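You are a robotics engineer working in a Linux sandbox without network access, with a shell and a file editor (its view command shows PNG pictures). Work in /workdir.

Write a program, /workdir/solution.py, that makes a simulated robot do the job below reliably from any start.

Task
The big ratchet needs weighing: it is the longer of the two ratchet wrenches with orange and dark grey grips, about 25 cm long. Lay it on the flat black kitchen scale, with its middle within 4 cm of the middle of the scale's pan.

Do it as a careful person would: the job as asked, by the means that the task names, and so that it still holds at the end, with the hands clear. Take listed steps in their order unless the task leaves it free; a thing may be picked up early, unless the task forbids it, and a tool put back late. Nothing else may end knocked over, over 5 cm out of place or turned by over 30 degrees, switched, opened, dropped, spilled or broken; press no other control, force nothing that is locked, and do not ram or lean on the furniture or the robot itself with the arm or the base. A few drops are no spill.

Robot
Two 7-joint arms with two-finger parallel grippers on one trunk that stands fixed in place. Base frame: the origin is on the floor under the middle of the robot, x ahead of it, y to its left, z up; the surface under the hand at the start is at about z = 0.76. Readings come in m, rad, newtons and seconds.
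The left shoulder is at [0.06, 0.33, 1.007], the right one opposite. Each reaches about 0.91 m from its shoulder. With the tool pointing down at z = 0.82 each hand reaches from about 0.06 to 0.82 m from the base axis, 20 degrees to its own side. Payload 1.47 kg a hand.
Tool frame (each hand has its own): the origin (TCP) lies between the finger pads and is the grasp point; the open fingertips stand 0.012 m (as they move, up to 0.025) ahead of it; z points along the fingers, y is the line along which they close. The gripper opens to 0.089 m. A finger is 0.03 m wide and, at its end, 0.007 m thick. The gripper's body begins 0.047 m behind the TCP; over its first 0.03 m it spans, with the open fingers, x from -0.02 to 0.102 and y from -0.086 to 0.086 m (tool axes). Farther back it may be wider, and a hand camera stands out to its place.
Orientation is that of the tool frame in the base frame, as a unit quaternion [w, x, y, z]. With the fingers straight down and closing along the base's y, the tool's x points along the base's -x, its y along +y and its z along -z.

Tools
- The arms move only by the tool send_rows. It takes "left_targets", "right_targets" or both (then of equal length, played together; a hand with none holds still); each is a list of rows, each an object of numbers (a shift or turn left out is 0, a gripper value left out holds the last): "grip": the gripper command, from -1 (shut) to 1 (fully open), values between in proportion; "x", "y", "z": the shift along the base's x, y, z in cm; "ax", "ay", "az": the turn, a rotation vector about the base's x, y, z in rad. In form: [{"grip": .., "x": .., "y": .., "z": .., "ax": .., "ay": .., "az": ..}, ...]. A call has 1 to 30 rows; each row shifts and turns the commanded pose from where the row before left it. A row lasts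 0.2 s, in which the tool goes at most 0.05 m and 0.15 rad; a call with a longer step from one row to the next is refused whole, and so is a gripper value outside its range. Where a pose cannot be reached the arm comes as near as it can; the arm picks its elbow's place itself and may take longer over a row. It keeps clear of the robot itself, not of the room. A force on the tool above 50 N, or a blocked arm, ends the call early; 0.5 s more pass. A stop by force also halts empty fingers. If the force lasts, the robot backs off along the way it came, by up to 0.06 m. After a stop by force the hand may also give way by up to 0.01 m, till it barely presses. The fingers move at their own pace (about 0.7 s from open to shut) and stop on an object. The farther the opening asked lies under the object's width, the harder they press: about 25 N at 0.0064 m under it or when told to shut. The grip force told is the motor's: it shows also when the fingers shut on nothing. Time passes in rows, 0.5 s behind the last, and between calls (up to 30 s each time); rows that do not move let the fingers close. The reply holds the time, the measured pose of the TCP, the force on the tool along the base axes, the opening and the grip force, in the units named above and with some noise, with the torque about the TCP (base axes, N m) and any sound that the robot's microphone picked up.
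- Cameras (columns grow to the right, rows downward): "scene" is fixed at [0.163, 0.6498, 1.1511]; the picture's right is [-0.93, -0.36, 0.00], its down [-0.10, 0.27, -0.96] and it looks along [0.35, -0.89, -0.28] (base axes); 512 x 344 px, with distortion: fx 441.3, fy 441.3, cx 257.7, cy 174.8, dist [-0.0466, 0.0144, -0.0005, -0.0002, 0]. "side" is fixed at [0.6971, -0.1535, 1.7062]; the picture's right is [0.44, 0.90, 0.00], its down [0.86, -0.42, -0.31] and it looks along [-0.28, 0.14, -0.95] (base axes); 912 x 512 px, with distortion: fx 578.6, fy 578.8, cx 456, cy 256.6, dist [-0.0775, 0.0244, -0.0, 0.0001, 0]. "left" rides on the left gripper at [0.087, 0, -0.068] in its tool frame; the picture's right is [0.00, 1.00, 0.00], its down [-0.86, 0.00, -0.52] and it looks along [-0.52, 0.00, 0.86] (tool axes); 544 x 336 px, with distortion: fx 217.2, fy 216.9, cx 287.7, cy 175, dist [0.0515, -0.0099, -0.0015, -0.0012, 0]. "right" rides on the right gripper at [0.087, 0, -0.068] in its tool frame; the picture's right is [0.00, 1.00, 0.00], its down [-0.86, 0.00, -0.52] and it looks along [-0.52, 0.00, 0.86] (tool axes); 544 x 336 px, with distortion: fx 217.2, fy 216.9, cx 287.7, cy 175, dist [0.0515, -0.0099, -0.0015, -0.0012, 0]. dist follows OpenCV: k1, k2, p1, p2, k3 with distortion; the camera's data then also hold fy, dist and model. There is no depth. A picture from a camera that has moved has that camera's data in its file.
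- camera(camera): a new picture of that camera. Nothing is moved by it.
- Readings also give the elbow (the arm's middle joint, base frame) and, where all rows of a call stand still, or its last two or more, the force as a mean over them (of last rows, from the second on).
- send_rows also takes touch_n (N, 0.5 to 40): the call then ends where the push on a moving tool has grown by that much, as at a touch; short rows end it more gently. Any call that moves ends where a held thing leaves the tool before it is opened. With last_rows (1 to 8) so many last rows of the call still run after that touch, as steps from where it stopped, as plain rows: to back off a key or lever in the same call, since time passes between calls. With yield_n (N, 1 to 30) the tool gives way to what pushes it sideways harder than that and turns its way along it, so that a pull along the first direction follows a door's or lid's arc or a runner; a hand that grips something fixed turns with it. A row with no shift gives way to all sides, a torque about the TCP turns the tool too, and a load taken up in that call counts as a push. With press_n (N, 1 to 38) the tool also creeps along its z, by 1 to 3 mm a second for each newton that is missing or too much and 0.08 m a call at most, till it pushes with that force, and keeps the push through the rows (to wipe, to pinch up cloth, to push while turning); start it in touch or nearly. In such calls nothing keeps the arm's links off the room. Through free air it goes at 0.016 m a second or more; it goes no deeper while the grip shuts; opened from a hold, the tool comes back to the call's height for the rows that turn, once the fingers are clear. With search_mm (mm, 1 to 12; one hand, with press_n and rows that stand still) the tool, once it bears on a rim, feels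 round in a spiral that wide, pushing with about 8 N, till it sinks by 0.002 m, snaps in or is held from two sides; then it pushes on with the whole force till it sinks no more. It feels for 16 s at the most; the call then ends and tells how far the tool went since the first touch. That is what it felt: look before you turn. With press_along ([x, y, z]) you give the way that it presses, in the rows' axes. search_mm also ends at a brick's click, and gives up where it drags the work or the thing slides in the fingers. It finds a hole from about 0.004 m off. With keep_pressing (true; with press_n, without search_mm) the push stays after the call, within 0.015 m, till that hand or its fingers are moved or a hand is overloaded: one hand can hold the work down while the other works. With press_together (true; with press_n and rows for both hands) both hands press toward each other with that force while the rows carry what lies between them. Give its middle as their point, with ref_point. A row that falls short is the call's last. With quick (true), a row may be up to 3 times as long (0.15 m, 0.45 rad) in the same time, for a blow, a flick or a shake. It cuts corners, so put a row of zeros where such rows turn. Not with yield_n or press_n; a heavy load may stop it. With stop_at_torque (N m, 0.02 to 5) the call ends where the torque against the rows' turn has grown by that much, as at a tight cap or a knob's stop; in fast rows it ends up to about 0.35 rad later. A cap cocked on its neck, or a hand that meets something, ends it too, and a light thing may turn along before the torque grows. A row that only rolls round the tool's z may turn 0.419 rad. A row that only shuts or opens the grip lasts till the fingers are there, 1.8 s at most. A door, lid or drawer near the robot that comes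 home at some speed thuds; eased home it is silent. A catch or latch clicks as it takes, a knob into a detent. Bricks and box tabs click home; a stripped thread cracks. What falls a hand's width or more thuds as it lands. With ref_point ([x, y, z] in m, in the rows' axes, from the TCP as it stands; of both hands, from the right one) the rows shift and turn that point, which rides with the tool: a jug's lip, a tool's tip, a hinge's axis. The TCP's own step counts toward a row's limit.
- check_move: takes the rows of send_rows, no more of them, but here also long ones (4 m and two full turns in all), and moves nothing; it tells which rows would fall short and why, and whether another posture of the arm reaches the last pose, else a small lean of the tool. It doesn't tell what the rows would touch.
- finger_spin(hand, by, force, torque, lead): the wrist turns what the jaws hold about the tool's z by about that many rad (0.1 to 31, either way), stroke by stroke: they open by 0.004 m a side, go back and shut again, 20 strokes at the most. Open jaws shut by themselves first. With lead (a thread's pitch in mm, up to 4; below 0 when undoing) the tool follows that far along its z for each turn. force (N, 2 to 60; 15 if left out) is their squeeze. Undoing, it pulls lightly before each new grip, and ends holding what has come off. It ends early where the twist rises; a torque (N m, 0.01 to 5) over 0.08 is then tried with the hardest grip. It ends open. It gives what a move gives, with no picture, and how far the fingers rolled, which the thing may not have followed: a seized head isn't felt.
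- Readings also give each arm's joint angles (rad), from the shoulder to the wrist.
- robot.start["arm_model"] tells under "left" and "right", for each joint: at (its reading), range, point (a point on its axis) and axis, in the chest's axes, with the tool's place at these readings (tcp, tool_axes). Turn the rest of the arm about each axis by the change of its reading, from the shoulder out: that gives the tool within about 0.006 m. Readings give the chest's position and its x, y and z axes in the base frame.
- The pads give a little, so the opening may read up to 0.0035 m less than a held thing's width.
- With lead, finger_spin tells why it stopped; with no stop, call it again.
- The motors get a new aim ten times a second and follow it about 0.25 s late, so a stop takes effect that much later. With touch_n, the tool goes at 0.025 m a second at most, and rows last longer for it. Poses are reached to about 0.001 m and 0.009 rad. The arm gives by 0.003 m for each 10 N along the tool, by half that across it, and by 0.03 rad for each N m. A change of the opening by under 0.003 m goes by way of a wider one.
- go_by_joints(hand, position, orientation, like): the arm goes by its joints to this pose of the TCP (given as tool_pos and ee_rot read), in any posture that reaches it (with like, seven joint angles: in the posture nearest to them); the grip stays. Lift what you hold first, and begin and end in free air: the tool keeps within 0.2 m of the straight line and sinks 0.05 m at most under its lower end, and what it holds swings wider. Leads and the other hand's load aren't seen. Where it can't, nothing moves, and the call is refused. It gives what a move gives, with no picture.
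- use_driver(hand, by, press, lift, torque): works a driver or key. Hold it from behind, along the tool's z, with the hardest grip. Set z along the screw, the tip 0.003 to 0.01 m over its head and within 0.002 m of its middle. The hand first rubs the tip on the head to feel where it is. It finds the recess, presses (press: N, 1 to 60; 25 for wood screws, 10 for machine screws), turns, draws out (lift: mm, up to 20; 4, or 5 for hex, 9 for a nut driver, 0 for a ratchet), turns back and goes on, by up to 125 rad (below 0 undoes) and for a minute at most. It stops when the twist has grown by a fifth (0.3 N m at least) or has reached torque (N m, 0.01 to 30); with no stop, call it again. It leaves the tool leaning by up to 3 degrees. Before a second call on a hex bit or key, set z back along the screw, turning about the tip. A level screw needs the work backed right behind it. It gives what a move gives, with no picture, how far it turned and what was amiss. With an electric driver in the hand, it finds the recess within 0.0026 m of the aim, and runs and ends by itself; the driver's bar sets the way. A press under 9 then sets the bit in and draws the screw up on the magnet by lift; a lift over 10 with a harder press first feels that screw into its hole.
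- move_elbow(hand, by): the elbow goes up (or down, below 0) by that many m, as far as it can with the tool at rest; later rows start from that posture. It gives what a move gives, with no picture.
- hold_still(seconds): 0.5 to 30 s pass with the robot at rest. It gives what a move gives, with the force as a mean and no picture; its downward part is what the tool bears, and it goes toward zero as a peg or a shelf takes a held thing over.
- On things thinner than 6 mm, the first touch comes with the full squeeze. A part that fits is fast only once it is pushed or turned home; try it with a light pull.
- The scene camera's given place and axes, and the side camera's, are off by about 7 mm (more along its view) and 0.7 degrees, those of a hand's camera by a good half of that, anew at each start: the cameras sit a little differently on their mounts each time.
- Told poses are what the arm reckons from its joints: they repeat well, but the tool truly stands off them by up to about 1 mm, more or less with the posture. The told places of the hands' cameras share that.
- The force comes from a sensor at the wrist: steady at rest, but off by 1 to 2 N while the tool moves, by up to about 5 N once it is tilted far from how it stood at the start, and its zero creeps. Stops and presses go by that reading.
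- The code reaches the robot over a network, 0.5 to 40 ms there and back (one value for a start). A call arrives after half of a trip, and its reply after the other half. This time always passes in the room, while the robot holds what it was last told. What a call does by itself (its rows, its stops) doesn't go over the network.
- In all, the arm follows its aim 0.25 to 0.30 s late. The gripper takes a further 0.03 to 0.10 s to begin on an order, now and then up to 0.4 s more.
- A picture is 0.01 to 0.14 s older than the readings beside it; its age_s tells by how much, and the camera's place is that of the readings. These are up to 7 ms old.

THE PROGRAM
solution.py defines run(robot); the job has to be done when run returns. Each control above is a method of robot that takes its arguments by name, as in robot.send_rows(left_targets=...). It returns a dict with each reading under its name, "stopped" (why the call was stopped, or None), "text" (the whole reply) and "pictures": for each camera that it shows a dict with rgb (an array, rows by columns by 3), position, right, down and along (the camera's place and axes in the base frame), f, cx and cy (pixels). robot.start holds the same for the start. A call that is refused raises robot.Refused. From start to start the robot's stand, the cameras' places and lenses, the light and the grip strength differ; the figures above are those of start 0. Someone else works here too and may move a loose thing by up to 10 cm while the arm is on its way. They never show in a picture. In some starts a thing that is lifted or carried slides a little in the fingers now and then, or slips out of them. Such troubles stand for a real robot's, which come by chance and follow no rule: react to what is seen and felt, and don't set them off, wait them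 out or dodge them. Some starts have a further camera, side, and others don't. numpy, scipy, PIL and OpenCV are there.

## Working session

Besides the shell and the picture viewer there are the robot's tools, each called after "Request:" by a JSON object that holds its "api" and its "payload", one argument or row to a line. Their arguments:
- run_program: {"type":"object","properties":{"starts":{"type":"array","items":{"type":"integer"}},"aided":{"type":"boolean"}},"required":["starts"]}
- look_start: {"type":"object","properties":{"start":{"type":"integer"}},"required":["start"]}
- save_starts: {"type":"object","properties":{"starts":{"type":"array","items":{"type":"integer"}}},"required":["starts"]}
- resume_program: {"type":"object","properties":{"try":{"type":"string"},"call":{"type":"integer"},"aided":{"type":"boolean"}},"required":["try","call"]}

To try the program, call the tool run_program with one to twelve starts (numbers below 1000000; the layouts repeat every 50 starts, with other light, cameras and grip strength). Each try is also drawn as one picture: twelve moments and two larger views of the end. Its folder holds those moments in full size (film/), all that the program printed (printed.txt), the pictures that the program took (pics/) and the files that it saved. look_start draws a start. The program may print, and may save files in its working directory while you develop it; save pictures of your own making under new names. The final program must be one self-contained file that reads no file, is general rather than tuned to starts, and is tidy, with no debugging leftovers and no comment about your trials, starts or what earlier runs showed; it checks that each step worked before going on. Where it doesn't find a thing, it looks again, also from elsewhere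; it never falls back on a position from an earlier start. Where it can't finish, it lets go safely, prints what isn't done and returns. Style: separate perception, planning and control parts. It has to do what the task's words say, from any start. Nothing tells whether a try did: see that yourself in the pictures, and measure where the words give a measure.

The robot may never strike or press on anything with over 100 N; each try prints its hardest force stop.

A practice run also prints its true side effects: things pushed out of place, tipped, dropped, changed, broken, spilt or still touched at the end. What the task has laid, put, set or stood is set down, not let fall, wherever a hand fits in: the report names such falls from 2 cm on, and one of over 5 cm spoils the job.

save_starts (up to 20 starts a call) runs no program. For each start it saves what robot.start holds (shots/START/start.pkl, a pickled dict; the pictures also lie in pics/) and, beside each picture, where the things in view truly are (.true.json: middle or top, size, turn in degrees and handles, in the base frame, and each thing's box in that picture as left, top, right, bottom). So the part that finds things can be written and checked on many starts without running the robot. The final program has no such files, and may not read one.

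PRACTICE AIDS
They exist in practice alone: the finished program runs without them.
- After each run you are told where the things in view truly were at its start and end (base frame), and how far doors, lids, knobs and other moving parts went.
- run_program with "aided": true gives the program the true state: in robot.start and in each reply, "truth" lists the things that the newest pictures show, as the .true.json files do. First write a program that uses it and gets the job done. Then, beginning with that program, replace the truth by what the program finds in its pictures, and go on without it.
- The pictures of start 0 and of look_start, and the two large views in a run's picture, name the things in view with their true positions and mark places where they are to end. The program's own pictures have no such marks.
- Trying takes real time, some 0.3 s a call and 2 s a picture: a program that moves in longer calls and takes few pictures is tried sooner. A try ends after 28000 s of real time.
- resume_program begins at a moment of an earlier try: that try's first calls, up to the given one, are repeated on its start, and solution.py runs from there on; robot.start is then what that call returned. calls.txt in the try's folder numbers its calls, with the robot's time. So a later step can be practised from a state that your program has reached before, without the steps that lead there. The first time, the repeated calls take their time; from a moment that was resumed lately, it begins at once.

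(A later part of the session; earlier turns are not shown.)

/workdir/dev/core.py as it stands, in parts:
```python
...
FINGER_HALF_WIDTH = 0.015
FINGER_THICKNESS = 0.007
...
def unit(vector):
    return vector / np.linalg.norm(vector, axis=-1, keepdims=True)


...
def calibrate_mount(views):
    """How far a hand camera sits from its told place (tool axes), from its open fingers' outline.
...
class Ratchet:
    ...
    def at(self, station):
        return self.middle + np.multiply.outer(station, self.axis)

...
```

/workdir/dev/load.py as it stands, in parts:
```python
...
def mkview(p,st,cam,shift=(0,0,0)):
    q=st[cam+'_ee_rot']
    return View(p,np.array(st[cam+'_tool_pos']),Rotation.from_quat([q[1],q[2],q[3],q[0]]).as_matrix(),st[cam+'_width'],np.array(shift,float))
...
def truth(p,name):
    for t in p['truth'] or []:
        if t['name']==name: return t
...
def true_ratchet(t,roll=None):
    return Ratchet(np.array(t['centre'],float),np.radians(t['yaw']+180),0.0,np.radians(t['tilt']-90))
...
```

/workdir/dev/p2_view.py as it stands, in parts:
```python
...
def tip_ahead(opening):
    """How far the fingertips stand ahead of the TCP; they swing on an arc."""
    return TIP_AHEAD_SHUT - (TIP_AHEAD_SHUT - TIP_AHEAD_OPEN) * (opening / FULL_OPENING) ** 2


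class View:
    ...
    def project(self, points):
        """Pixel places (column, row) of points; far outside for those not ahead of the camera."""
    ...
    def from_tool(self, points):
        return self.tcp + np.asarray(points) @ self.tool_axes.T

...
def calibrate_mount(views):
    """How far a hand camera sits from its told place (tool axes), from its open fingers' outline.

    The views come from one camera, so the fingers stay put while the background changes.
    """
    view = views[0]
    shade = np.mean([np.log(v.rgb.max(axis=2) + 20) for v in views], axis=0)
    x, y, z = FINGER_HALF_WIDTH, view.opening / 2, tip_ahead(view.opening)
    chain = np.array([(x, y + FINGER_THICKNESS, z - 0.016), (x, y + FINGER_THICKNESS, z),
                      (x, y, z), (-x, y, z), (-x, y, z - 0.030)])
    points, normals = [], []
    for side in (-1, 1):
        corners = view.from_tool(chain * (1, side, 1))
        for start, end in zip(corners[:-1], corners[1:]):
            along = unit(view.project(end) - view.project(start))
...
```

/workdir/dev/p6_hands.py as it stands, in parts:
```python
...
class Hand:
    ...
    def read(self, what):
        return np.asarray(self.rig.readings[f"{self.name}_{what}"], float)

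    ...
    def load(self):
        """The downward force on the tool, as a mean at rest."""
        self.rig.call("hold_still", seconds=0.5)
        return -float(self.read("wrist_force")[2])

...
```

```bash
cd /workdir; cat dev/p3_ratchet.py dev/p5_plan.py dev/p6_hands.py
```

```text
# ---------------------------------------------------------------------------
# Perception: the ratchet
# ---------------------------------------------------------------------------

@dataclass
class Ratchet:
    middle: np.ndarray
    heading: float          # of the axis, toward the head
    pitch: float = 0.0      # head up
    roll: float = 0.0       # of the panels' normal, up from the left of the heading; repeats after pi
    match: float = 0.0      # 0 to 1: how well the pictures bear this pose out

    @property
    def axis(self):
        return np.cos(self.pitch) * direction(self.heading) + np.sin(self.pitch) * UP

    @property
    def left(self):
        return direction(self.heading + np.pi / 2)

    @property
    def socket_side(self):
        """+1 with the socket to the left, -1 to the right, 0 if it is up or down.

        Lying on its edge, the ratchet leans over until the socket bears.
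        """
        lean = wrap(2 * self.roll) / 2
        return -int(np.sign(lean)) if abs(lean) < 0.8 else 0

    def at(self, station):
        return self.middle + np.multiply.outer(station, self.axis)

    def shifted(self, step):
        return Ratchet(self.middle + step[:3], self.heading + step[3], self.pitch + step[4], self.roll + step[5])


GRIP_GRID = [grid.ravel() for grid in np.meshgrid(
    np.concatenate([np.arange(-0.132, -0.040, 0.003), np.arange(-0.039, -0.007, 0.0015)]),
    np.linspace(-1.4, 1.4, 21))]


def grip_appearance(ratchet, view, blur):
    """Pixels on and around the grip, with how much of each is grip and how much is orange."""
    station, across = GRIP_GRID
    radius = np.interp(station, GRIP_STATIONS, GRIP_RADII)
    axis, left = ratchet.axis, ratchet.left
    to_camera = view.position - ratchet.at(COLLAR_BACK)
    facing = unit(to_camera - (to_camera @ axis) * axis)
    sideways = np.cross(axis, facing)
    bulge = np.sqrt(np.maximum(1 - across ** 2, 0))
    outward = across[:, None] * sideways + bulge[:, None] * facing
    pixels = view.project(ratchet.at(station) + radius[:, None] * outward)

    soft = blur * np.linalg.norm(to_camera) / view.focal[0]
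    within = lambda margin: ramp(margin, -soft, soft)
    body = within((1 - np.abs(across)) * radius) * within(station - BUTT) * within(COLLAR_FRONT - station)
    face = np.cos(ratchet.roll) * left + np.sin(ratchet.roll) * np.cross(axis, left)
    off_face = np.arccos(np.minimum(np.abs(unit(outward) @ face), 1.0)) * radius
    foreshortening = np.maximum(bulge, 0.3)
    panel = within((PANEL_HALF_ANGLE * radius - off_face) * foreshortening) * within(station - PANEL_END)
    eye = within((EYE_RADIUS - np.hypot(off_face, station - EYE_STATION)) * foreshortening)
    return pixels, body, body * np.maximum(within(station - COLLAR_BACK), np.maximum(panel, 0.8 * eye))


def grip_match(ratchet, view):
    """How well a view shows the big grip at this pose (0 to 1), or None if it is out of sight."""
    pixels, body, orange = grip_appearance(ratchet, view, 1.5)
    station, across = GRIP_GRID
    clear = sample(view.clear, pixels) > 0.9
    solid = clear & (body > 0.9)
    collar, dark = solid & (orange > 0.9) & (station > COLLAR_BACK), solid & (orange < 0.1)
    beyond = clear & (body < 0.1) & (station > COLLAR_BACK)
    if collar.sum() < 20 or dark.sum() < 30 or not beyond.any():
        return None
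    seen_orange, seen_grey = sample(view.orange, pixels), sample(view.grey, pixels)
    halves = [part for part in (collar & (across < -0.4), collar & (across > 0.4), collar) if part.any()]
    rear = dark & (station < PANEL_END)
    return float(min(seen_orange[part].mean() for part in halves) * (1 - seen_orange[beyond].mean())
                 * min(seen_grey[part].mean() for part in (dark, rear) if part.any()))


def fit_ratchet(guess, views, leeway=(0.05, 0.05, 0.02, 1.0, 0.15, 3.0), blurs=(4.0, 1.5)):
    """Refine a pose on the views; leeway says how freely each of its six numbers may leave the guess."""
    scale = np.array([0.001, 0.001, 0.001, 0.01, 0.01, 0.05])
    step = np.zeros(6)
    for blur in blurs:
        layers = []
        for view in views:
            smooth = [cv2.GaussianBlur(layer, (0, 0), 0.45 * blur) for layer in (view.orange, view.grey)]
            pixels = grip_appearance(guess.shifted(step), view, blur)[0]
            layers.append((view, *smooth, sample(view.clear, pixels)))

        def misfit(change):
            total = step + change * scale
            ratchet = guess.shifted(total)
            parts = [total / leeway]
            for view, seen_orange, seen_grey, clear in layers:
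                pixels, body, orange = grip_appearance(ratchet, view, blur)
                parts.append(clear * (sample(seen_orange, pixels, "nearest") - orange))
                parts.append(0.6 * clear * (sample(seen_grey, pixels, "nearest") - (body - orange)))
            return np.concatenate(parts)

        def slopes(change):
            return np.column_stack([(misfit(change + nudge) - misfit(change - nudge)) / 0.6
                                    for nudge in 0.3 * np.eye(6)])

        step = step + scale * least_squares(misfit, np.zeros(6), slopes, x_scale=3.0,
                                            max_nfev=14, ftol=1e-4, xtol=1e-3).x
    ratchet = guess.shifted(step)
    matches = [match for match in (grip_match(ratchet, view) for view in views) if match is not None]
    return replace(ratchet, heading=wrap(ratchet.heading), match=min(matches, default=0.0))


def ratchet_guesses(view, height, count=5):
    """Rough poses from one view: orange as wide as the collar, with a long dark grip behind it."""
    rows, columns = np.nonzero((view.orange > 0.6) & (view.clear > 0))
    if len(rows) == 0:
        return []
    top = height + 0.008
    spots = view.on_level(np.column_stack([columns, rows]), top)
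    spots = spots[np.unique(np.round(spots[:, :2] / 0.005), axis=0, return_index=True)[1]]
    headings = np.arange(0, 2 * np.pi, np.radians(6))

    def share(layer, backs, widths, unseen):
        offsets = np.array([[-back * direction(h) + width * direction(h + np.pi / 2)
                             for back in backs for width in widths] for h in headings])
        pixels = view.project(spots[:, None, None] + offsets)
        clear = sample(view.clear, pixels)
        return (clear * sample(layer, pixels) + (1 - clear) * unseen).mean(axis=2)

    grip = np.maximum(view.grey, 0.7 * view.orange)
    score = (share(view.orange, (-0.003, 0.003), (-0.012, -0.006, 0, 0.006, 0.012), 0.0) ** 2
             * share(grip, np.arange(0.02, 0.1, 0.012), (-0.01, 0, 0.01), 0.7) ** 2
             * share(view.grey, (0.072, 0.084), (-0.01, 0, 0.01), 0.7)
             * (1 - share(view.orange, (-0.015, -0.022), (-0.008, 0, 0.008), 0.0))
             * (1 - 0.5 * share(view.grey, (-0.03, -0.05, -0.07), (-0.013, 0.013), 0.5)))
    guesses = []
    while score.size and len(guesses) < count and score.max() > 0.03:
        spot, index = np.unravel_index(score.argmax(), score.shape)
        collar = spots[spot] - (top - height) * UP
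        middle = collar - (COLLAR_BACK + COLLAR_FRONT) / 2 * direction(headings[index])
        guesses.append(Ratchet(middle, wrap(headings[index])))
        near = np.linalg.norm(spots - spots[spot], axis=1) < 0.02
        score[np.ix_(near, np.abs(wrap(headings - headings[index])) < 0.5)] = 0
    return guesses


def with_best_roll(ratchet, view):
    def misfit(roll):
        pixels, _, orange = grip_appearance(replace(ratchet, roll=roll), view, 3.0)
        return np.sum(sample(view.clear, pixels) * (sample(view.orange, pixels) - orange) ** 2)
    return replace(ratchet, roll=min(np.arange(-0.5, 0.5, 0.0625) * np.pi, key=misfit))


GOOD_MATCH = 0.55


def find_ratchet(view):
    """The big ratchet in one view, or None. A single view tells its height only roughly."""
    fits = [fit_ratchet(with_best_roll(guess, view), [view], leeway=(0.05, 0.05, 0.005, 1.0, 0.03, 3.0))
            for guess in ratchet_guesses(view, TABLE_Z + AXIS_HEIGHT)]
    best = max(fits, key=lambda fit: fit.match, default=None)
    find_ratchet.fits = fits  # DEV
    return best if best is not None and best.match >= GOOD_MATCH else None


# ---------------------------------------------------------------------------
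# Planning
# ---------------------------------------------------------------------------

FINGERS_DOWN = np.diag([-1.0, 1.0, -1.0])
ELBOW_UP = {"left": [0.9, 0.0, -0.45, 1.9, -0.1, 1.5, -2.6], "right": [1.3, -0.5, -0.8, 2.0, -0.4, 1.5, -2.5]}


@dataclass
class Pose:
    """A place of the TCP, and the hand's turn from fingers down with its camera toward the robot."""
    position: np.ndarray
    yaw: float = 0.0
    pitch: float = 0.0      # the fingers toward the camera's side, so that it looks more steeply down
    roll: float = 0.0       # the fingers toward the hand's left

    @property
    def angles(self):
        return np.array([self.yaw, self.pitch, self.roll])

    @property
    def axes(self):
        return Rotation.from_euler("ZYX", self.angles).as_matrix() @ FINGERS_DOWN

    def angle_to(self, other):
        return float(np.linalg.norm(other.angles - self.angles))

    def toward(self, other, share):
        return Pose(self.position + share * (other.position - self.position),
                    *(self.angles + share * (other.angles - self.angles)))

    def at_height(self, height):
        return replace(self, position=np.array([*self.position[:2], height]))


def wrist_yaw(yaw, side):
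    """The yaw as that arm's wrist counts it: the left turns freely leftward, the right rightward."""
    return wrap(yaw - side * 1.3) + side * 1.3


# ---------------------------------------------------------------------------
# Control: arms and cameras
# ---------------------------------------------------------------------------

ROW_TIME, ROWS_PER_CALL = 0.2, 30
SETTLING_ROWS = [{"x": 0.0}] * 2


class Setback(Exception):
    """A step did not work out."""


class Rig:
    """The robot and its latest readings."""

    def __init__(self, robot):
        self.robot, self.readings = robot, robot.start

    def call(self, control, **arguments):
        try:
            reply = getattr(self.robot, control)(**arguments)
        except self.robot.Refused as refusal:
            raise Setback(f"{control} was refused: {refusal}") from refusal
        if "left_tool_pos" in reply:
            self.readings = reply
        return reply


class Hand:
    """One arm with its gripper and camera."""

    def __init__(self, rig, name):
        self.rig, self.name = rig, name
        self.side = 1 if name == "left" else -1
        self.mount_shift = np.zeros(3)

    def read(self, what):
        return np.asarray(self.rig.readings[f"{self.name}_{what}"], float)

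    @property
    def axes(self):
        return Rotation.from_quat(np.roll(self.read("ee_rot"), -1)).as_matrix()

    @property
    def pose(self):
        yaw, pitch, roll = Rotation.from_matrix(self.axes @ FINGERS_DOWN.T).as_euler("ZYX")
        return Pose(self.read("tool_pos"), wrist_yaw(yaw, self.side), pitch, roll)

    @property
    def opening(self):
        return float(self.read("width"))

    def view_of(self, picture):
        return View(picture, self.read("tool_pos"), self.axes, self.opening, self.mount_shift)

    def look(self):
        return self.view_of(self.rig.call("camera", camera=self.name)["pictures"][self.name])

    def _rows(self, poses, speed, turn_rate):
        """Rows through the poses, easing in and out of each leg."""
        rows, here = [], self.pose
        for goal in poses:
            seconds = max(np.linalg.norm(goal.position - here.position) / speed, here.angle_to(goal) / turn_rate)
            count = max(2, int(np.ceil(1.5 * seconds / ROW_TIME)))
            shares = np.linspace(0, 1, count + 1)
            stops = [here.toward(goal, share * share * (3 - 2 * share)) for share in shares]
            for before, after in zip(stops[:-1], stops[1:]):
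                shift = 100 * (after.position - before.position)
                turn = Rotation.from_matrix(after.axes @ before.axes.T).as_rotvec()
                rows.append(dict(zip(("x", "y", "z", "ax", "ay", "az"), map(float, (*shift, *turn)))))
            here = goal
        return rows

    def _send(self, rows, **options):
        """Play the rows; returns why they were stopped, or None."""
        for first in range(0, len(rows), ROWS_PER_CALL):
            batch = {f"{self.name}_targets": rows[first:first + ROWS_PER_CALL]}
            stopped = self.rig.call("send_rows", **batch, **options)["stopped"]
            if stopped:
                return stopped
        return None

    def move(self, *poses, speed=0.22, turn_rate=0.65, opening=None):
        """Go through the poses in free air."""
        rows = self._rows(poses, speed, turn_rate)
        if opening is not None:
            rows[0]["grip"] = grip_command(opening)
        stopped = self._send(rows + SETTLING_ROWS)
        if stopped:
            raise Setback(f"the {self.name} hand was {stopped}")
        if np.linalg.norm(self.pose.position - poses[-1].position) > 0.006 or self.pose.angle_to(poses[-1]) > 0.05:
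            raise Setback(f"the {self.name} hand fell short of its pose")

    def feel_down(self, height, force, speed=0.02):
        """Sink straight toward that height; returns whether a touch ended the way."""
        drop = self.pose.position[2] - height
        count = int(np.clip(np.ceil(drop / (speed * ROW_TIME)), 1, ROWS_PER_CALL))
        return bool(self._send([{"z": float(-100 * drop / count)}] * count, touch_n=force))

    def set_opening(self, opening):
        self._send([{"grip": grip_command(opening)}] + SETTLING_ROWS)

    def load(self):
        """The downward force on the tool, as a mean at rest."""
        self.rig.call("hold_still", seconds=0.5)
        return -float(self.read("wrist_force")[2])

    def settle_posture(self, pose):
        """Go to a pose with the elbow up and the wrist unwound, whatever the posture now."""
        here = self.pose
        clear = np.array([min(here.position[0], pose.position[0]), here.position[1],
                          max(here.position[2], pose.position[2])])
        if np.linalg.norm(clear - here.position) > 0.06:
            self.move(replace(here, position=clear))
        quaternion = np.roll(Rotation.from_matrix(pose.axes).as_quat(), 1)
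        self.rig.call("go_by_joints", hand=self.name, position=pose.position.tolist(),
                      orientation=quaternion.tolist(), like=ELBOW_UP[self.name])
        self.move(pose, opening=FULL_OPENING)


def grip_command(opening):
    return float(np.clip(2 * opening / FULL_OPENING - 1, -1, 1))
```

```bash
cd /workdir; cat dev/harness.py dev/collect.py dev/load.py dev/geo.py dev/sheet.py
```

```text
# ===== development harness (not part of the final program) =====
import pickle as _pickle
class _Spy:
    def __init__(s, robot):
        s.r=robot; s.start=robot.start; s.Refused=robot.Refused; s.pics=[]; s.T={}; s.st=robot.start; s.tag=''; s.hook=None; s.log=[]
        s.note(robot.start)
        for c in('left','right'): s.keep(robot.start,c,'start')
    def note(s,r):
        for t in r.get('truth') or []: s.T[t['name']]=t
    def keep(s,r,c,tag):
        p=dict(r['pictures'][c]); p.update(tag=tag,cam=c,truth=[s.T[n] for n in('big ratchet','kitchen scale') if n in s.T],fresh=[t['name'] for t in r.get('truth') or []],st={k:v for k,v in s.st.items() if k not in('pictures','truth','arm_model')}); s.pics.append(p)
    def __getattr__(s,name):
        def f(**kw):
            r=s.hook(name,kw) if s.hook else None
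            if r is None: r=getattr(s.r,name)(**kw)
            if 'left_tool_pos' in r: s.st=r
            s.note(r)
            s.log.append((name,{k:(len(v) if k.endswith('targets') else v) for k,v in kw.items()},r.get('text')))
            if name=='camera': s.keep(r,kw['camera'],s.tag)
            return r
        return f
    def save(s): _pickle.dump(s.pics,open('explore.pkl','wb')); _pickle.dump(s.log,open('log.pkl','wb'))
def _true(spy):
    t=spy.T['big ratchet']; return Ratchet(np.array(t['centre'],float),wrap(np.radians(t['yaw']+180)))
def _pick(spy,h):
    r=_true(spy); g=Pose(r.at(0.008),wrist_yaw(r.heading,h.side)); z=r.middle[2]+0.011
    h.move(g.at_height(z+0.06),opening=0.033); spy.tag='pre'; h.look()
    h.feel_down(z,4); h.set_opening(0); spy.tag='shut'; h.look()
    h.move(g.at_height(0.832),speed=0.08)
    return g.at_height(0.832)
def _views(spy,h,extra=False):
    r=_true(spy); yaw=wrist_yaw(r.heading,h.side)
    for lat,tag in ((0.05,'A'),(-0.05,'B'))+(((0.13,'A2'),(-0.13,'B2')) if extra else ()):
        h.move(Pose(r.at(-0.045)+lat*r.left+0.125*UP,yaw),opening=FULL_OPENING); spy.tag=tag; h.look()
def run(robot):
    spy=_Spy(robot); rig=Rig(spy); L,Rr=Hand(rig,'left'),Hand(rig,'right')
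    def look(tag,*hs):
        spy.tag=tag
        for h in hs: h.look()
    seed=int(abs(robot.start['left_tool_pos'][2])*1e4); rng=np.random.default_rng(seed)
    try:
        Rr.settle_posture(Pose(np.array([0.33,-0.22,1.02]),0,0.45)); L.settle_posture(Pose(np.array([0.33,0.2,1.02]),0,0.45))
        print(L.read('joint angles'),Rr.read('joint angles'))
        look('near',L,Rr)
        L.move(Pose(np.array([0.48,0.14,1.0]),0,0.2)); look('far',L)
        s=np.array(spy.T['kitchen scale']['centre'])
        Rr.move(Pose(np.array([s[0]+0.03,s[1]-0.25,1.04]),0,0.3,0.2)); look('watch',Rr)
        _views(spy,L,True); g=_pick(spy,L)
        yaw=-0.5; tgt=Pose(np.array([s[0]+0.01,s[1]+0.008,0.832]),yaw)
        L.move(replace(g,position=np.array([0.42,g.position[1],0.832])),speed=0.15); 
        mode=seed%3
        if mode==0: L.move(Pose(np.array([0.40,s[1]+0.14,0.832]),-0.3))
        if mode==1: L.move(Pose(np.array([0.42,g.position[1]+0.06,0.86]),0.4,0,-0.7))
        if mode==2: L.move(Pose(np.array([0.40,s[1]+0.08,0.832]),-0.4))
        L.set_opening(0.05); L.move(L.pose.at_height(0.93)); L.move(Pose(np.array([0.38,0.14,1.0]),0,0.35),opening=FULL_OPENING); look('dropped',L,Rr)
        print('mode',mode,spy.T['big ratchet'])
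        _views(spy,L); g=_pick(spy,L); print('w',L.opening)
        L.move(tgt,speed=0.15); look('above',L,Rr)
        L.feel_down(0.80,3); L.set_opening(0.04); L.move(tgt.at_height(0.88),speed=0.1)
        L.move(Pose(np.array([s[0]+0.02,s[1]+0.05,0.97]),0,0.3),opening=FULL_OPENING); look('end',L,Rr)
        L.move(Pose(np.array([s[0]+0.02,s[1]+0.17,0.97]),0,0.3,-0.2)); look('end2',L)
    except Setback as e: print('setback',e)
    finally: spy.save()
import pickle,glob,re,time,numpy as np,cv2,os
src=''.join(open(f).read() for f in sorted(glob.glob('/workdir/dev/p[0-9]_*.py')))
open('/workdir/dev/core.py','w').write(src)
from core import *
np.set_printoptions(precision=3,suppress=True,linewidth=200)
def mkview(p,st,cam,shift=(0,0,0)):
    q=st[cam+'_ee_rot']
    return View(p,np.array(st[cam+'_tool_pos']),Rotation.from_quat([q[1],q[2],q[3],q[0]]).as_matrix(),st[cam+'_width'],np.array(shift,float))
def start(i): return pickle.load(open(f'/workdir/shots/{i}/start.pkl','rb'))
def truth(p,name):
    for t in p['truth'] or []:
        if t['name']==name: return t
def rerr(r,t):
    h=np.radians(t['yaw']+180); d=r.middle-np.array(t['centre'])
    return np.array([d@direction(h)*1e3,d@direction(h+np.pi/2)*1e3,d[2]*1e3,np.degrees(wrap(r.heading-h)),np.degrees(r.pitch),np.degrees(wrap(2*r.roll)/2)])
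def true_ratchet(t,roll=None):
    return Ratchet(np.array(t['centre'],float),np.radians(t['yaw']+180),0.0,np.radians(t['tilt']-90))
def overlay(v,r,size=90,k=4,layers=True):
    c=v.project(r.at(-0.05)).astype(int); 
    x0,y0=c[0]-size//2,c[1]-int(size*0.7); w,h=size,int(round(size*1.4))
    M=np.array([[k,0,-x0*k],[0,k,-y0*k]],float)
    W=lambda im:cv2.warpAffine(im,M,(w*k,h*k),flags=cv2.INTER_LINEAR)
    a=W(v.rgb[:,:,::-1].astype('u1')); b=W((np.dstack([v.grey,v.green*0.5,v.orange])*255*(0.4+0.6*v.clear[...,None])).astype('u1'))
    pix,body,o=grip_appearance(r,v,1.5)
    for p,bb,oo in zip(pix,body,o):
        if bb>0.5: cv2.circle(b,tuple(((p-[x0,y0])*k).round().astype(int)),1,(0,255,255) if oo>0.5 else (255,255,255),-1)
    return np.vstack([a,b])
import cv2,numpy as np,pickle
def project(p,X):
    X=np.asarray(X,float)-p['position']
    x=X@p['right']; y=X@p['down']; z=np.maximum(X@p['along'],1e-6)
    x=x/z;y=y/z
    k1,k2,p1,p2,k3=p.get('dist',np.zeros(5))
    r2=x*x+y*y; g=1+r2*(k1+r2*(k2+r2*k3))
    u=p['cx']+p['f']*(x*g+2*p1*x*y+p2*(r2+2*x*x))
    v=p['cy']+p.get('fy',p['f'])*(y*g+p1*(r2+2*y*y)+2*p2*x*y)
    u=np.where(r2>3,-100,u)
    return u,v
def top(p,x0,x1,y0,y1,z,res,grid=None):
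    xs=np.arange(x0,x1,res); ys=np.arange(y0,y1,res)
    X=np.stack(list(np.meshgrid(xs,ys,indexing='ij'))+[np.full((len(xs),len(ys)),z)],-1)
    u,v=project(p,X)
    im=cv2.remap(np.ascontiguousarray(p['rgb'][:,:,::-1]),u.astype('f4'),v.astype('f4'),cv2.INTER_CUBIC)
    if grid:
        for x in np.arange(np.ceil(x0/grid)*grid,x1,grid):
            r=int(round((x-x0)/res)); cv2.line(im,(0,r),(12,r),(255,255,0)); cv2.putText(im,'%.2f'%x,(14,r+4),0,0.35,(255,255,0))
            for y in np.arange(np.ceil(y0/grid)*grid,y1,grid): cv2.circle(im,(int(round((y-y0)/res)),r),1,(255,0,255),-1)
        for y in np.arange(np.ceil(y0/grid)*grid,y1,grid):
            c=int(round((y-y0)/res)); cv2.line(im,(c,0),(c,12),(255,255,0)); cv2.putText(im,'%.2f'%y,(c-14,24),0,0.35,(255,255,0))
    return im
import cv2,numpy as np,pickle,sys
P=pickle.load(open(sys.argv[1],'rb'))
cols=int(sys.argv[2]); sc=float(sys.argv[3])
idx=[int(x) for x in sys.argv[4:]] or range(len(P))
ims=[]
for i in idx:
    p=P[i]; im=cv2.resize(cv2.resize(np.ascontiguousarray(p['rgb'][:,:,::-1]),(544,336)),None,fx=sc,fy=sc,interpolation=cv2.INTER_CUBIC if sc>1 else cv2.INTER_AREA)
    cv2.putText(im,f"{i} {p.get('cam','')} {p.get('tag','')}",(4,16),0,0.55,(0,255,255),2); ims.append(im)
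while len(ims)%cols: ims.append(ims[0]*0)
cv2.imwrite('/workdir/dev/z.png',np.vstack([np.hstack(ims[i:i+cols]) for i in range(0,len(ims),cols)]))
```

```bash
cd /workdir/dev; cat t1.py t2.py; python sheet.py ../runs/006_start21/explore.pkl 4 0.75; ls ../runs ../runs/006_start21; nproc
```

```text
from load import *
E=[];E0=[]
for i in range(1,13):
    P=pickle.load(open(f'../runs/004_start{i}/explore.pkl','rb')); S=start(i)
    g=lambda tag,cam='left':[q for q in P if q['tag']==tag and q['cam']==cam][0]
    t0=time.time()
    sh=calibrate_mount([mkview(S['pictures']['left'],S,'left'),mkview(g('over'),g('over')['st'],'left')])
    sh2=calibrate_mount([mkview(g('end'),g('end')['st'],'left')])
    t1=time.time()
    V=[mkview(g(t),g(t)['st'],'left',sh) for t in('over','pre','shut')]
    r=find_ratchet(V[0]); t2=time.time()
    T=truth(g('over'),'big ratchet')
    r2=fit_ratchet(r,V[:2])
    print(i,(sh*1e3).round(1),((sh2-sh)*1e3).round(1),np.array([f.match for f in find_ratchet.fits]).round(2),rerr(r,T).round(1),rerr(r2,T).round(1),round(r2.match,2),'t %.1f %.1f'%(t1-t0,t2-t1))
    E.append(rerr(r2,T))
print(np.mean(E,0),np.std(E,0))
from load import *
T=[]
for i,tag,size,k in [(2,'over',90,4),(8,'over',90,4),(8,'pre',180,2),(8,'shut',360,1)]:
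    P=pickle.load(open(f'../runs/004_start{i}/explore.pkl','rb')); S=start(i)
    g=lambda tag,cam='left':[q for q in P if q['tag']==tag and q['cam']==cam][0]
    sh=calibrate_mount([mkview(g('end'),g('end')['st'],'left')])
    v=mkview(g(tag),g(tag)['st'],'left',sh)
    T.append(overlay(v,true_ratchet(truth(g('over'),'big ratchet')),size,k))
cv2.imwrite('z.png',np.hstack(T))
../runs:
002_start0
003_start0
004_start1
004_start10
004_start11
004_start12
004_start2
004_start3
004_start4
004_start5
004_start6
004_start7
004_start8
004_start9
006_start13
006_start14
006_start21
006_start24
006_start35
006_start8

../runs/006_start21:
calls.txt
explore.pkl
film
film.png
log.pkl
pics
printed.txt
solution.py
2
```

View /workdir/dev/z.png

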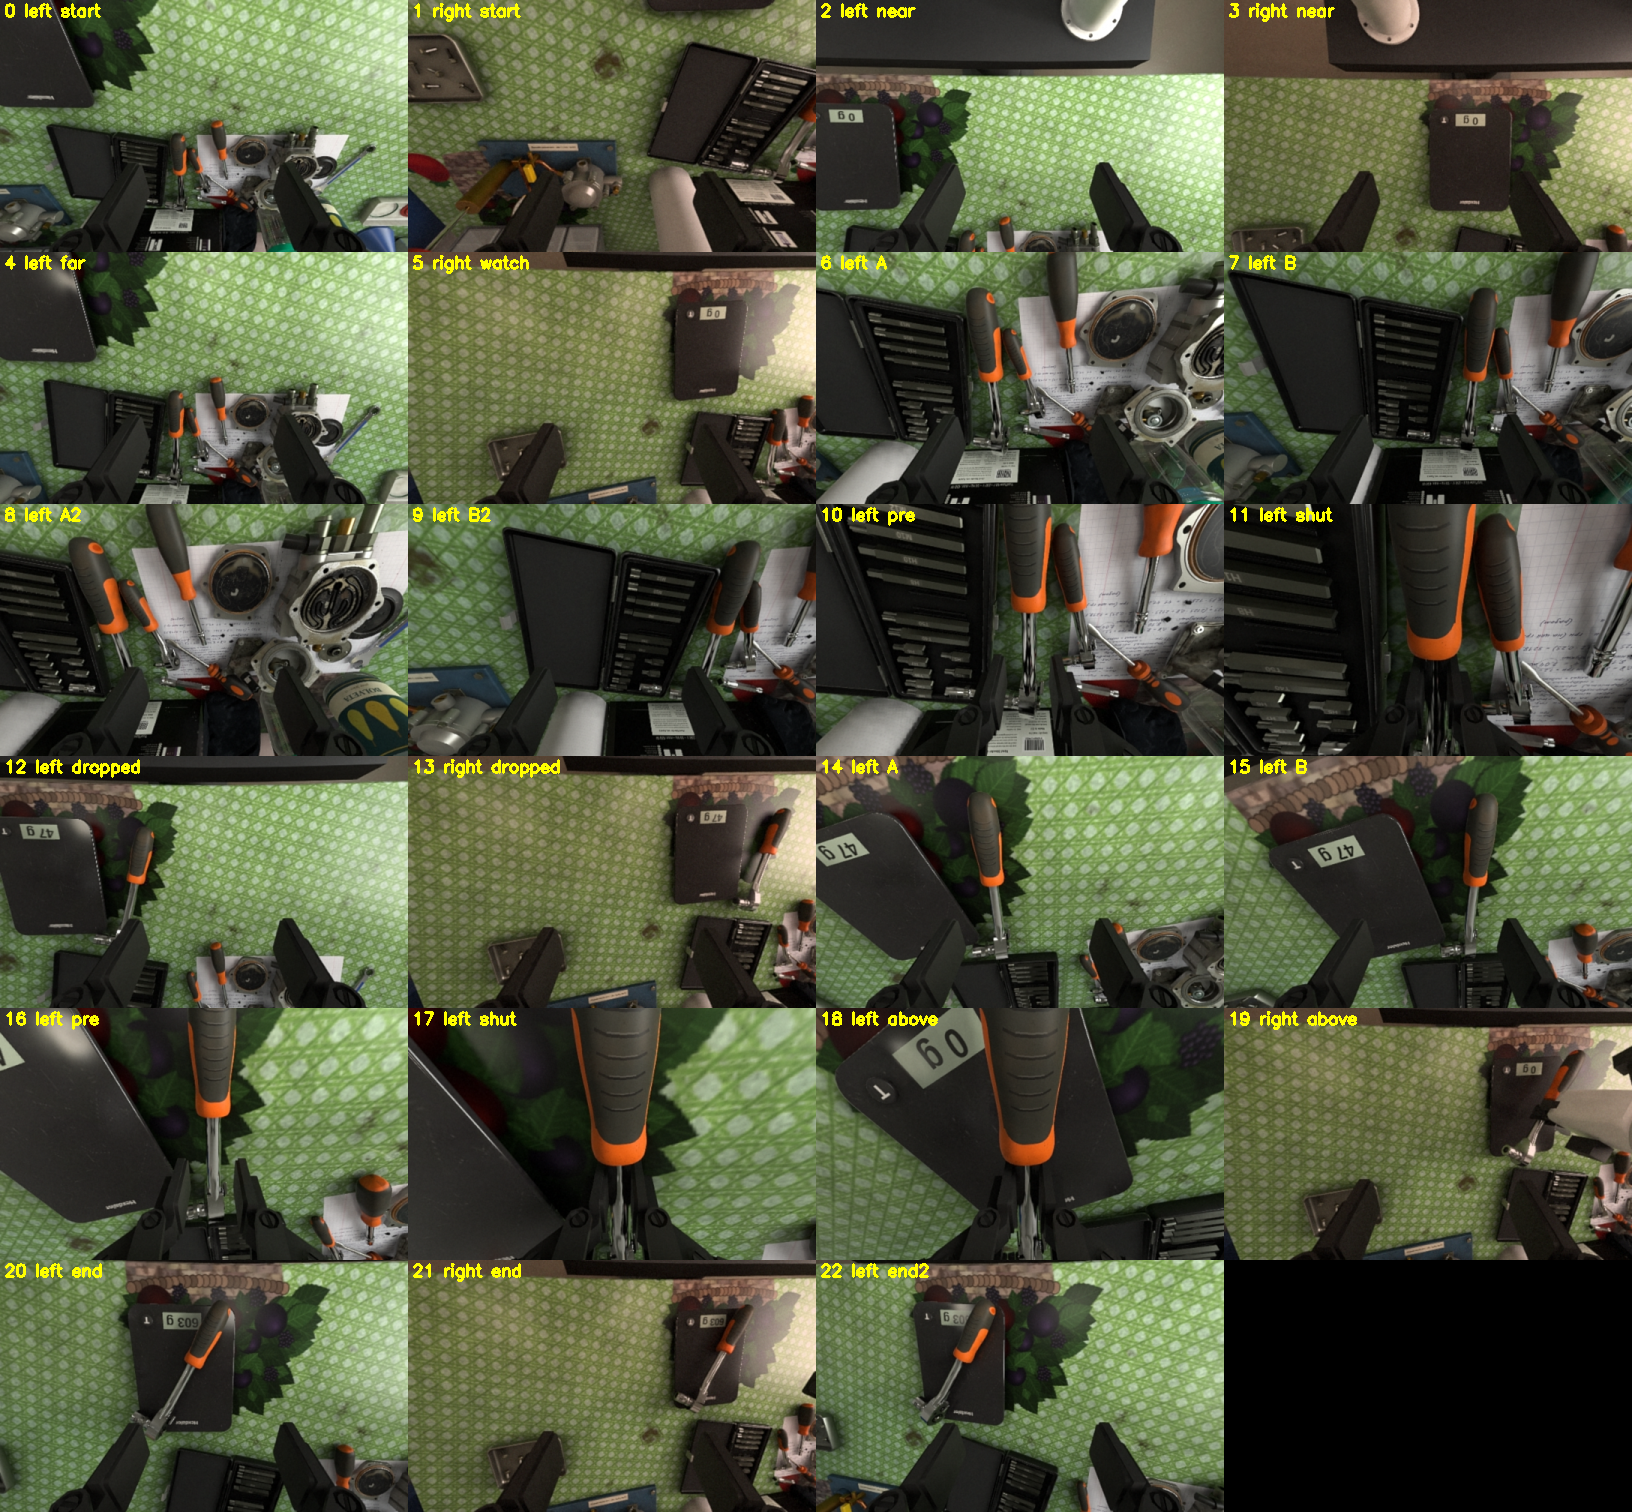

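```bash
cd /workdir/dev; cat >> load.py <<'EOF'
R6=[8,21,24,35,13,14]
def run6(i): return pickle.load(open(f'/workdir/runs/006_start{i}/explore.pkl','rb'))
def run4(i): return pickle.load(open(f'/workdir/runs/004_start{i}/explore.pkl','rb'))
def pv(p,shift=(0,0,0)): return mkview(p,p['st'],p['cam'],shift)
EOF
cat > t3.py <<'EOF'
from load import *
for i in R6:
    P=run6(i)
    for cam in ('left','right'):
        print(i,cam,' '.join('%s %s'%(p['tag'],(calibrate_mount([pv(p)])*1e3).round(1)) for p in P if p['cam']==cam and p['st'][cam+'_width']>0.085 and p['tag'] in('start','near','dropped','watch','end','end2','far')))
EOF
python t3.py
```

```text
8 left start [-0.4  2.6  0. ] near [0.4 2.6 0. ] far [-0.4  3.   1.9] dropped [0.  2.2 0. ] end [-0.8  2.6  0. ] end2 [-0.4  2.6  0.4]
8 right start [-4.1 -0.8  2.6] near [-3.8  0.   1.5] watch [-0.4  1.9 -2.3] dropped [-3.4  0.   0.8] end [ 0.   1.9 -2.6]
21 left start [ 9.8 -0.4 -7.9] near [-1.5  4.1  1.1] far [ 7.8  0.  -8.6] dropped [-1.5  4.1  1.1] end [-1.5  4.5  1.1] end2 [-1.9  4.5  1.1]
21 right start [-1.6 -3.4  8.3] near [ 0.  -3.4  6.8] watch [ 0.7 -3.4  6.4] dropped [ 0.8 -3.4  6.7] end [ 0.7 -3.4  6.8]
24 left start [ 1.9 -1.5  2.6] near [-0.4 -0.4  4.9] far [10.9 -4.5 -2.6] dropped [-0.4 -0.4  4.9] end [-0.4 -0.4  4.9] end2 [-0.4 -0.4  5.6]
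24 right start [ 9.1  5.3 -6.1] near [ 5.6  3.  -1.9] watch [ 5.6  3.  -2.3] dropped [ 5.6  3.  -2.2] end [ 5.6  3.  -2.3]
35 left start [-4.1  0.  10.1] near [-3.7  0.  10.1] far [-4.5  0.   9.7] dropped [-3.7 -0.4  9.3] end [-4.1 -0.8 10.1] end2 [-3.7 -0.4  9.7]
35 right start [ 3.3 -0.4 -1.8] near [ 6.7  1.1 -5.2] watch [ 7.1  1.5 -6. ] dropped [ 7.5  1.5 -6. ] end [10.9  3.4 -9.4]
13 left start [2.6 3.  5.6] near [3.  2.6 6. ] far [2.6 3.  6.4] dropped [3.4 2.6 4.5] end [3.  2.6 5.3] end2 [3.  2.6 5.2]
13 right start [-4.5 -2.6  0.4] near [-4.1 -2.2  0.3] watch [-0.8 -0.4 -3.3] dropped [-0.4 -0.4 -4.1] end [-0.4 -0.4 -4.1]
14 left start [-4.1  1.5  5.2] near [-1.9  0.   3. ] far [-3.4  1.1  4.5] dropped [-2.3  0.4  3. ] end [-3.   0.7  3.4] end2 [-3.   0.4  3. ]
14 right start [-1.9  2.6  4.5] near [-1.1  3.   3.7] watch [ 2.3  5.3 -0.1] dropped [ 2.3  5.3 -0.1] end [ 2.2  5.6 -0.3]
```

```bash
cd /workdir/dev; python - <<'EOF'
import re
s=open('p2_view.py').read()
s=s.replace("shade = np.mean([np.log(v.rgb.max(axis=2) + 20) for v in views], axis=0)","shade = np.max([np.log(v.rgb[..., 1] + 20) for v in views], axis=0)")
open('p2_view.py','w').write(s)
EOF
cat > t3.py <<'EOF'
from load import *
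T=[]
for i in R6:
    P=run6(i)
    for cam in ('left','right'):
        Q=[p for p in P if p['cam']==cam and p['st'][cam+'_width']>0.085]
        f=lambda tags:(calibrate_mount([pv(p) for p in Q if p['tag'] in tags])*1e3).round(1)
        print(i,cam,f(('start','near')),f(('start','near','far','watch')),f([p['tag'] for p in Q]))
        if i in (8,35):
            sh=calibrate_mount([pv(p) for p in Q]); v=pv(Q[0],sh)
            im=np.max([pv(p).rgb for p in Q],axis=0)[190:,100:460,::-1].astype('u1'); k=2.5
            im=cv2.resize(im,None,fx=k,fy=k,interpolation=cv2.INTER_CUBIC)
            x, y, z = FINGER_HALF_WIDTH, v.opening / 2, tip_ahead(v.opening)
            chain = np.array([(x, y + FINGER_THICKNESS, z - 0.016), (x, y + FINGER_THICKNESS, z),(x, y, z), (-x, y, z), (-x, y, z - 0.030)])
            for sd in(-1,1):
                px=(v.project(v.from_tool(chain*(1,sd,1)))-[100,190]+0.5)*k-0.5
                cv2.polylines(im,[px.round().astype(np.int32)],False,(0,0,255),1)
            T.append(im)
cv2.imwrite('z.png',np.vstack([np.hstack(T[:2]),np.hstack(T[2:])]))
EOF
python t3.py
```

```text
8 left [-0.4  2.6  0. ] [-0.4  2.6  0. ] [-0.4  2.6  0. ]
8 right [-4.1 -0.4  1.5] [-3.7 -0.4  1.5] [-3.7 -0.4  1.5]
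21 left [-1.9  4.1  1.9] [-2.3  4.1  1.5] [-1.9  4.1  1.5]
21 right [ 0.  -3.4  7.1] [ 0.  -3.4  7.1] [ 0.  -3.4  7.1]
24 left [-0.8  0.   5.7] [-0.8  0.   5.3] [-0.4  0.   5.3]
24 right [ 5.2  3.  -2.2] [ 5.2  3.  -2.2] [ 5.2  3.  -1.8]
35 left [-4.1 -0.4 10.1] [-4.1 -0.4 10.1] [-3.8 -0.4  9.8]
35 right [ 6.7  1.5 -5.6] [ 7.1  1.5 -6. ] [ 7.1  1.5 -6. ]
13 left [2.6 2.6 5.3] [2.6 2.6 5.3] [3.4 2.6 4.5]
13 right [-4.5 -2.6  0. ] [-4.5 -2.6  0. ] [-4.5 -2.6  0. ]
14 left [-3.1  0.8  4.2] [-3.4  0.8  4.1] [-3.   0.8  3.4]
14 right [-1.5  3.   4.1] [-1.5  3.   4.1] [-1.5  3.   4.1]
```

View /workdir/dev/z.png

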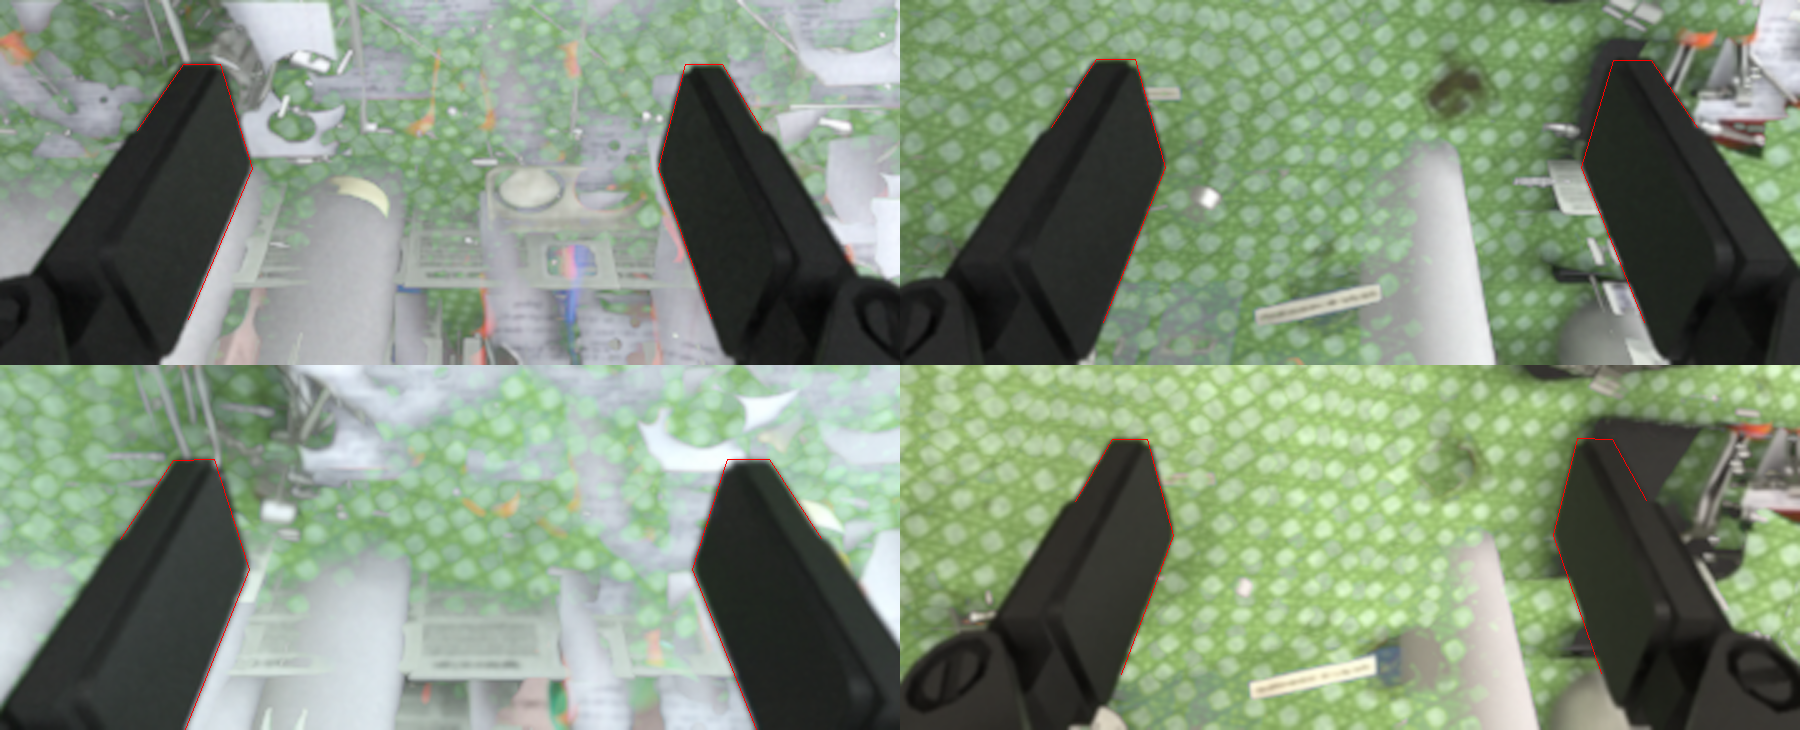

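```bash
cd /workdir/dev; cat >> load.py <<'EOF'
def shifts(P): return {c:calibrate_mount([pv(p) for p in P if p['cam']==c and p['st'][c+'_width']>0.085]) for c in('left','right')}
EOF
cat > t4.py <<'EOF'
from load import *
# pictures rectified onto the plane through the axis that faces the camera
T=[]
for i in R6:
    P=run6(i); sh=shifts(P)
    for j,p in enumerate(P):
        t=truth(p,'big ratchet')
        if p['cam']!='left' or j<12 or p['tag'] not in('A','pre','end') or 'big ratchet' not in p['fresh']: continue
        v=pv(p,sh['left']); r=true_ratchet(t)
        tc=v.position-r.middle; fac=unit(tc-(tc@r.axis)*r.axis); sw=np.cross(r.axis,fac)
        S,A=np.meshgrid(np.arange(-0.14,0.135,0.0004),np.arange(-0.02,0.0201,0.0004)*1.1,indexing='ij')
        px=v.project(r.at(S)+A[...,None]*sw).astype('f4')
        im=cv2.remap(np.ascontiguousarray(p['rgb'][:,:,::-1]),px[...,0],px[...,1],cv2.INTER_CUBIC)
        for s in np.arange(-0.13,0.13,0.01):
            y=int((s+0.14)/0.0004); cv2.line(im,(0,y),(5,y),(255,255,0))
            if not T: cv2.putText(im,'%d'%round(s*1000),(6,y+4),0,0.35,(255,255,0))
        cv2.line(im,(50,0),(50,12),(255,0,255))
        cv2.putText(im,f"{i}{p['tag']}{t['tilt']:.0f}",(2,684),0,0.4,(0,255,255))
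        T.append(im)
cv2.imwrite('z.png',np.hstack(T))
EOF
python t4.py
```

```text
(no output)
```

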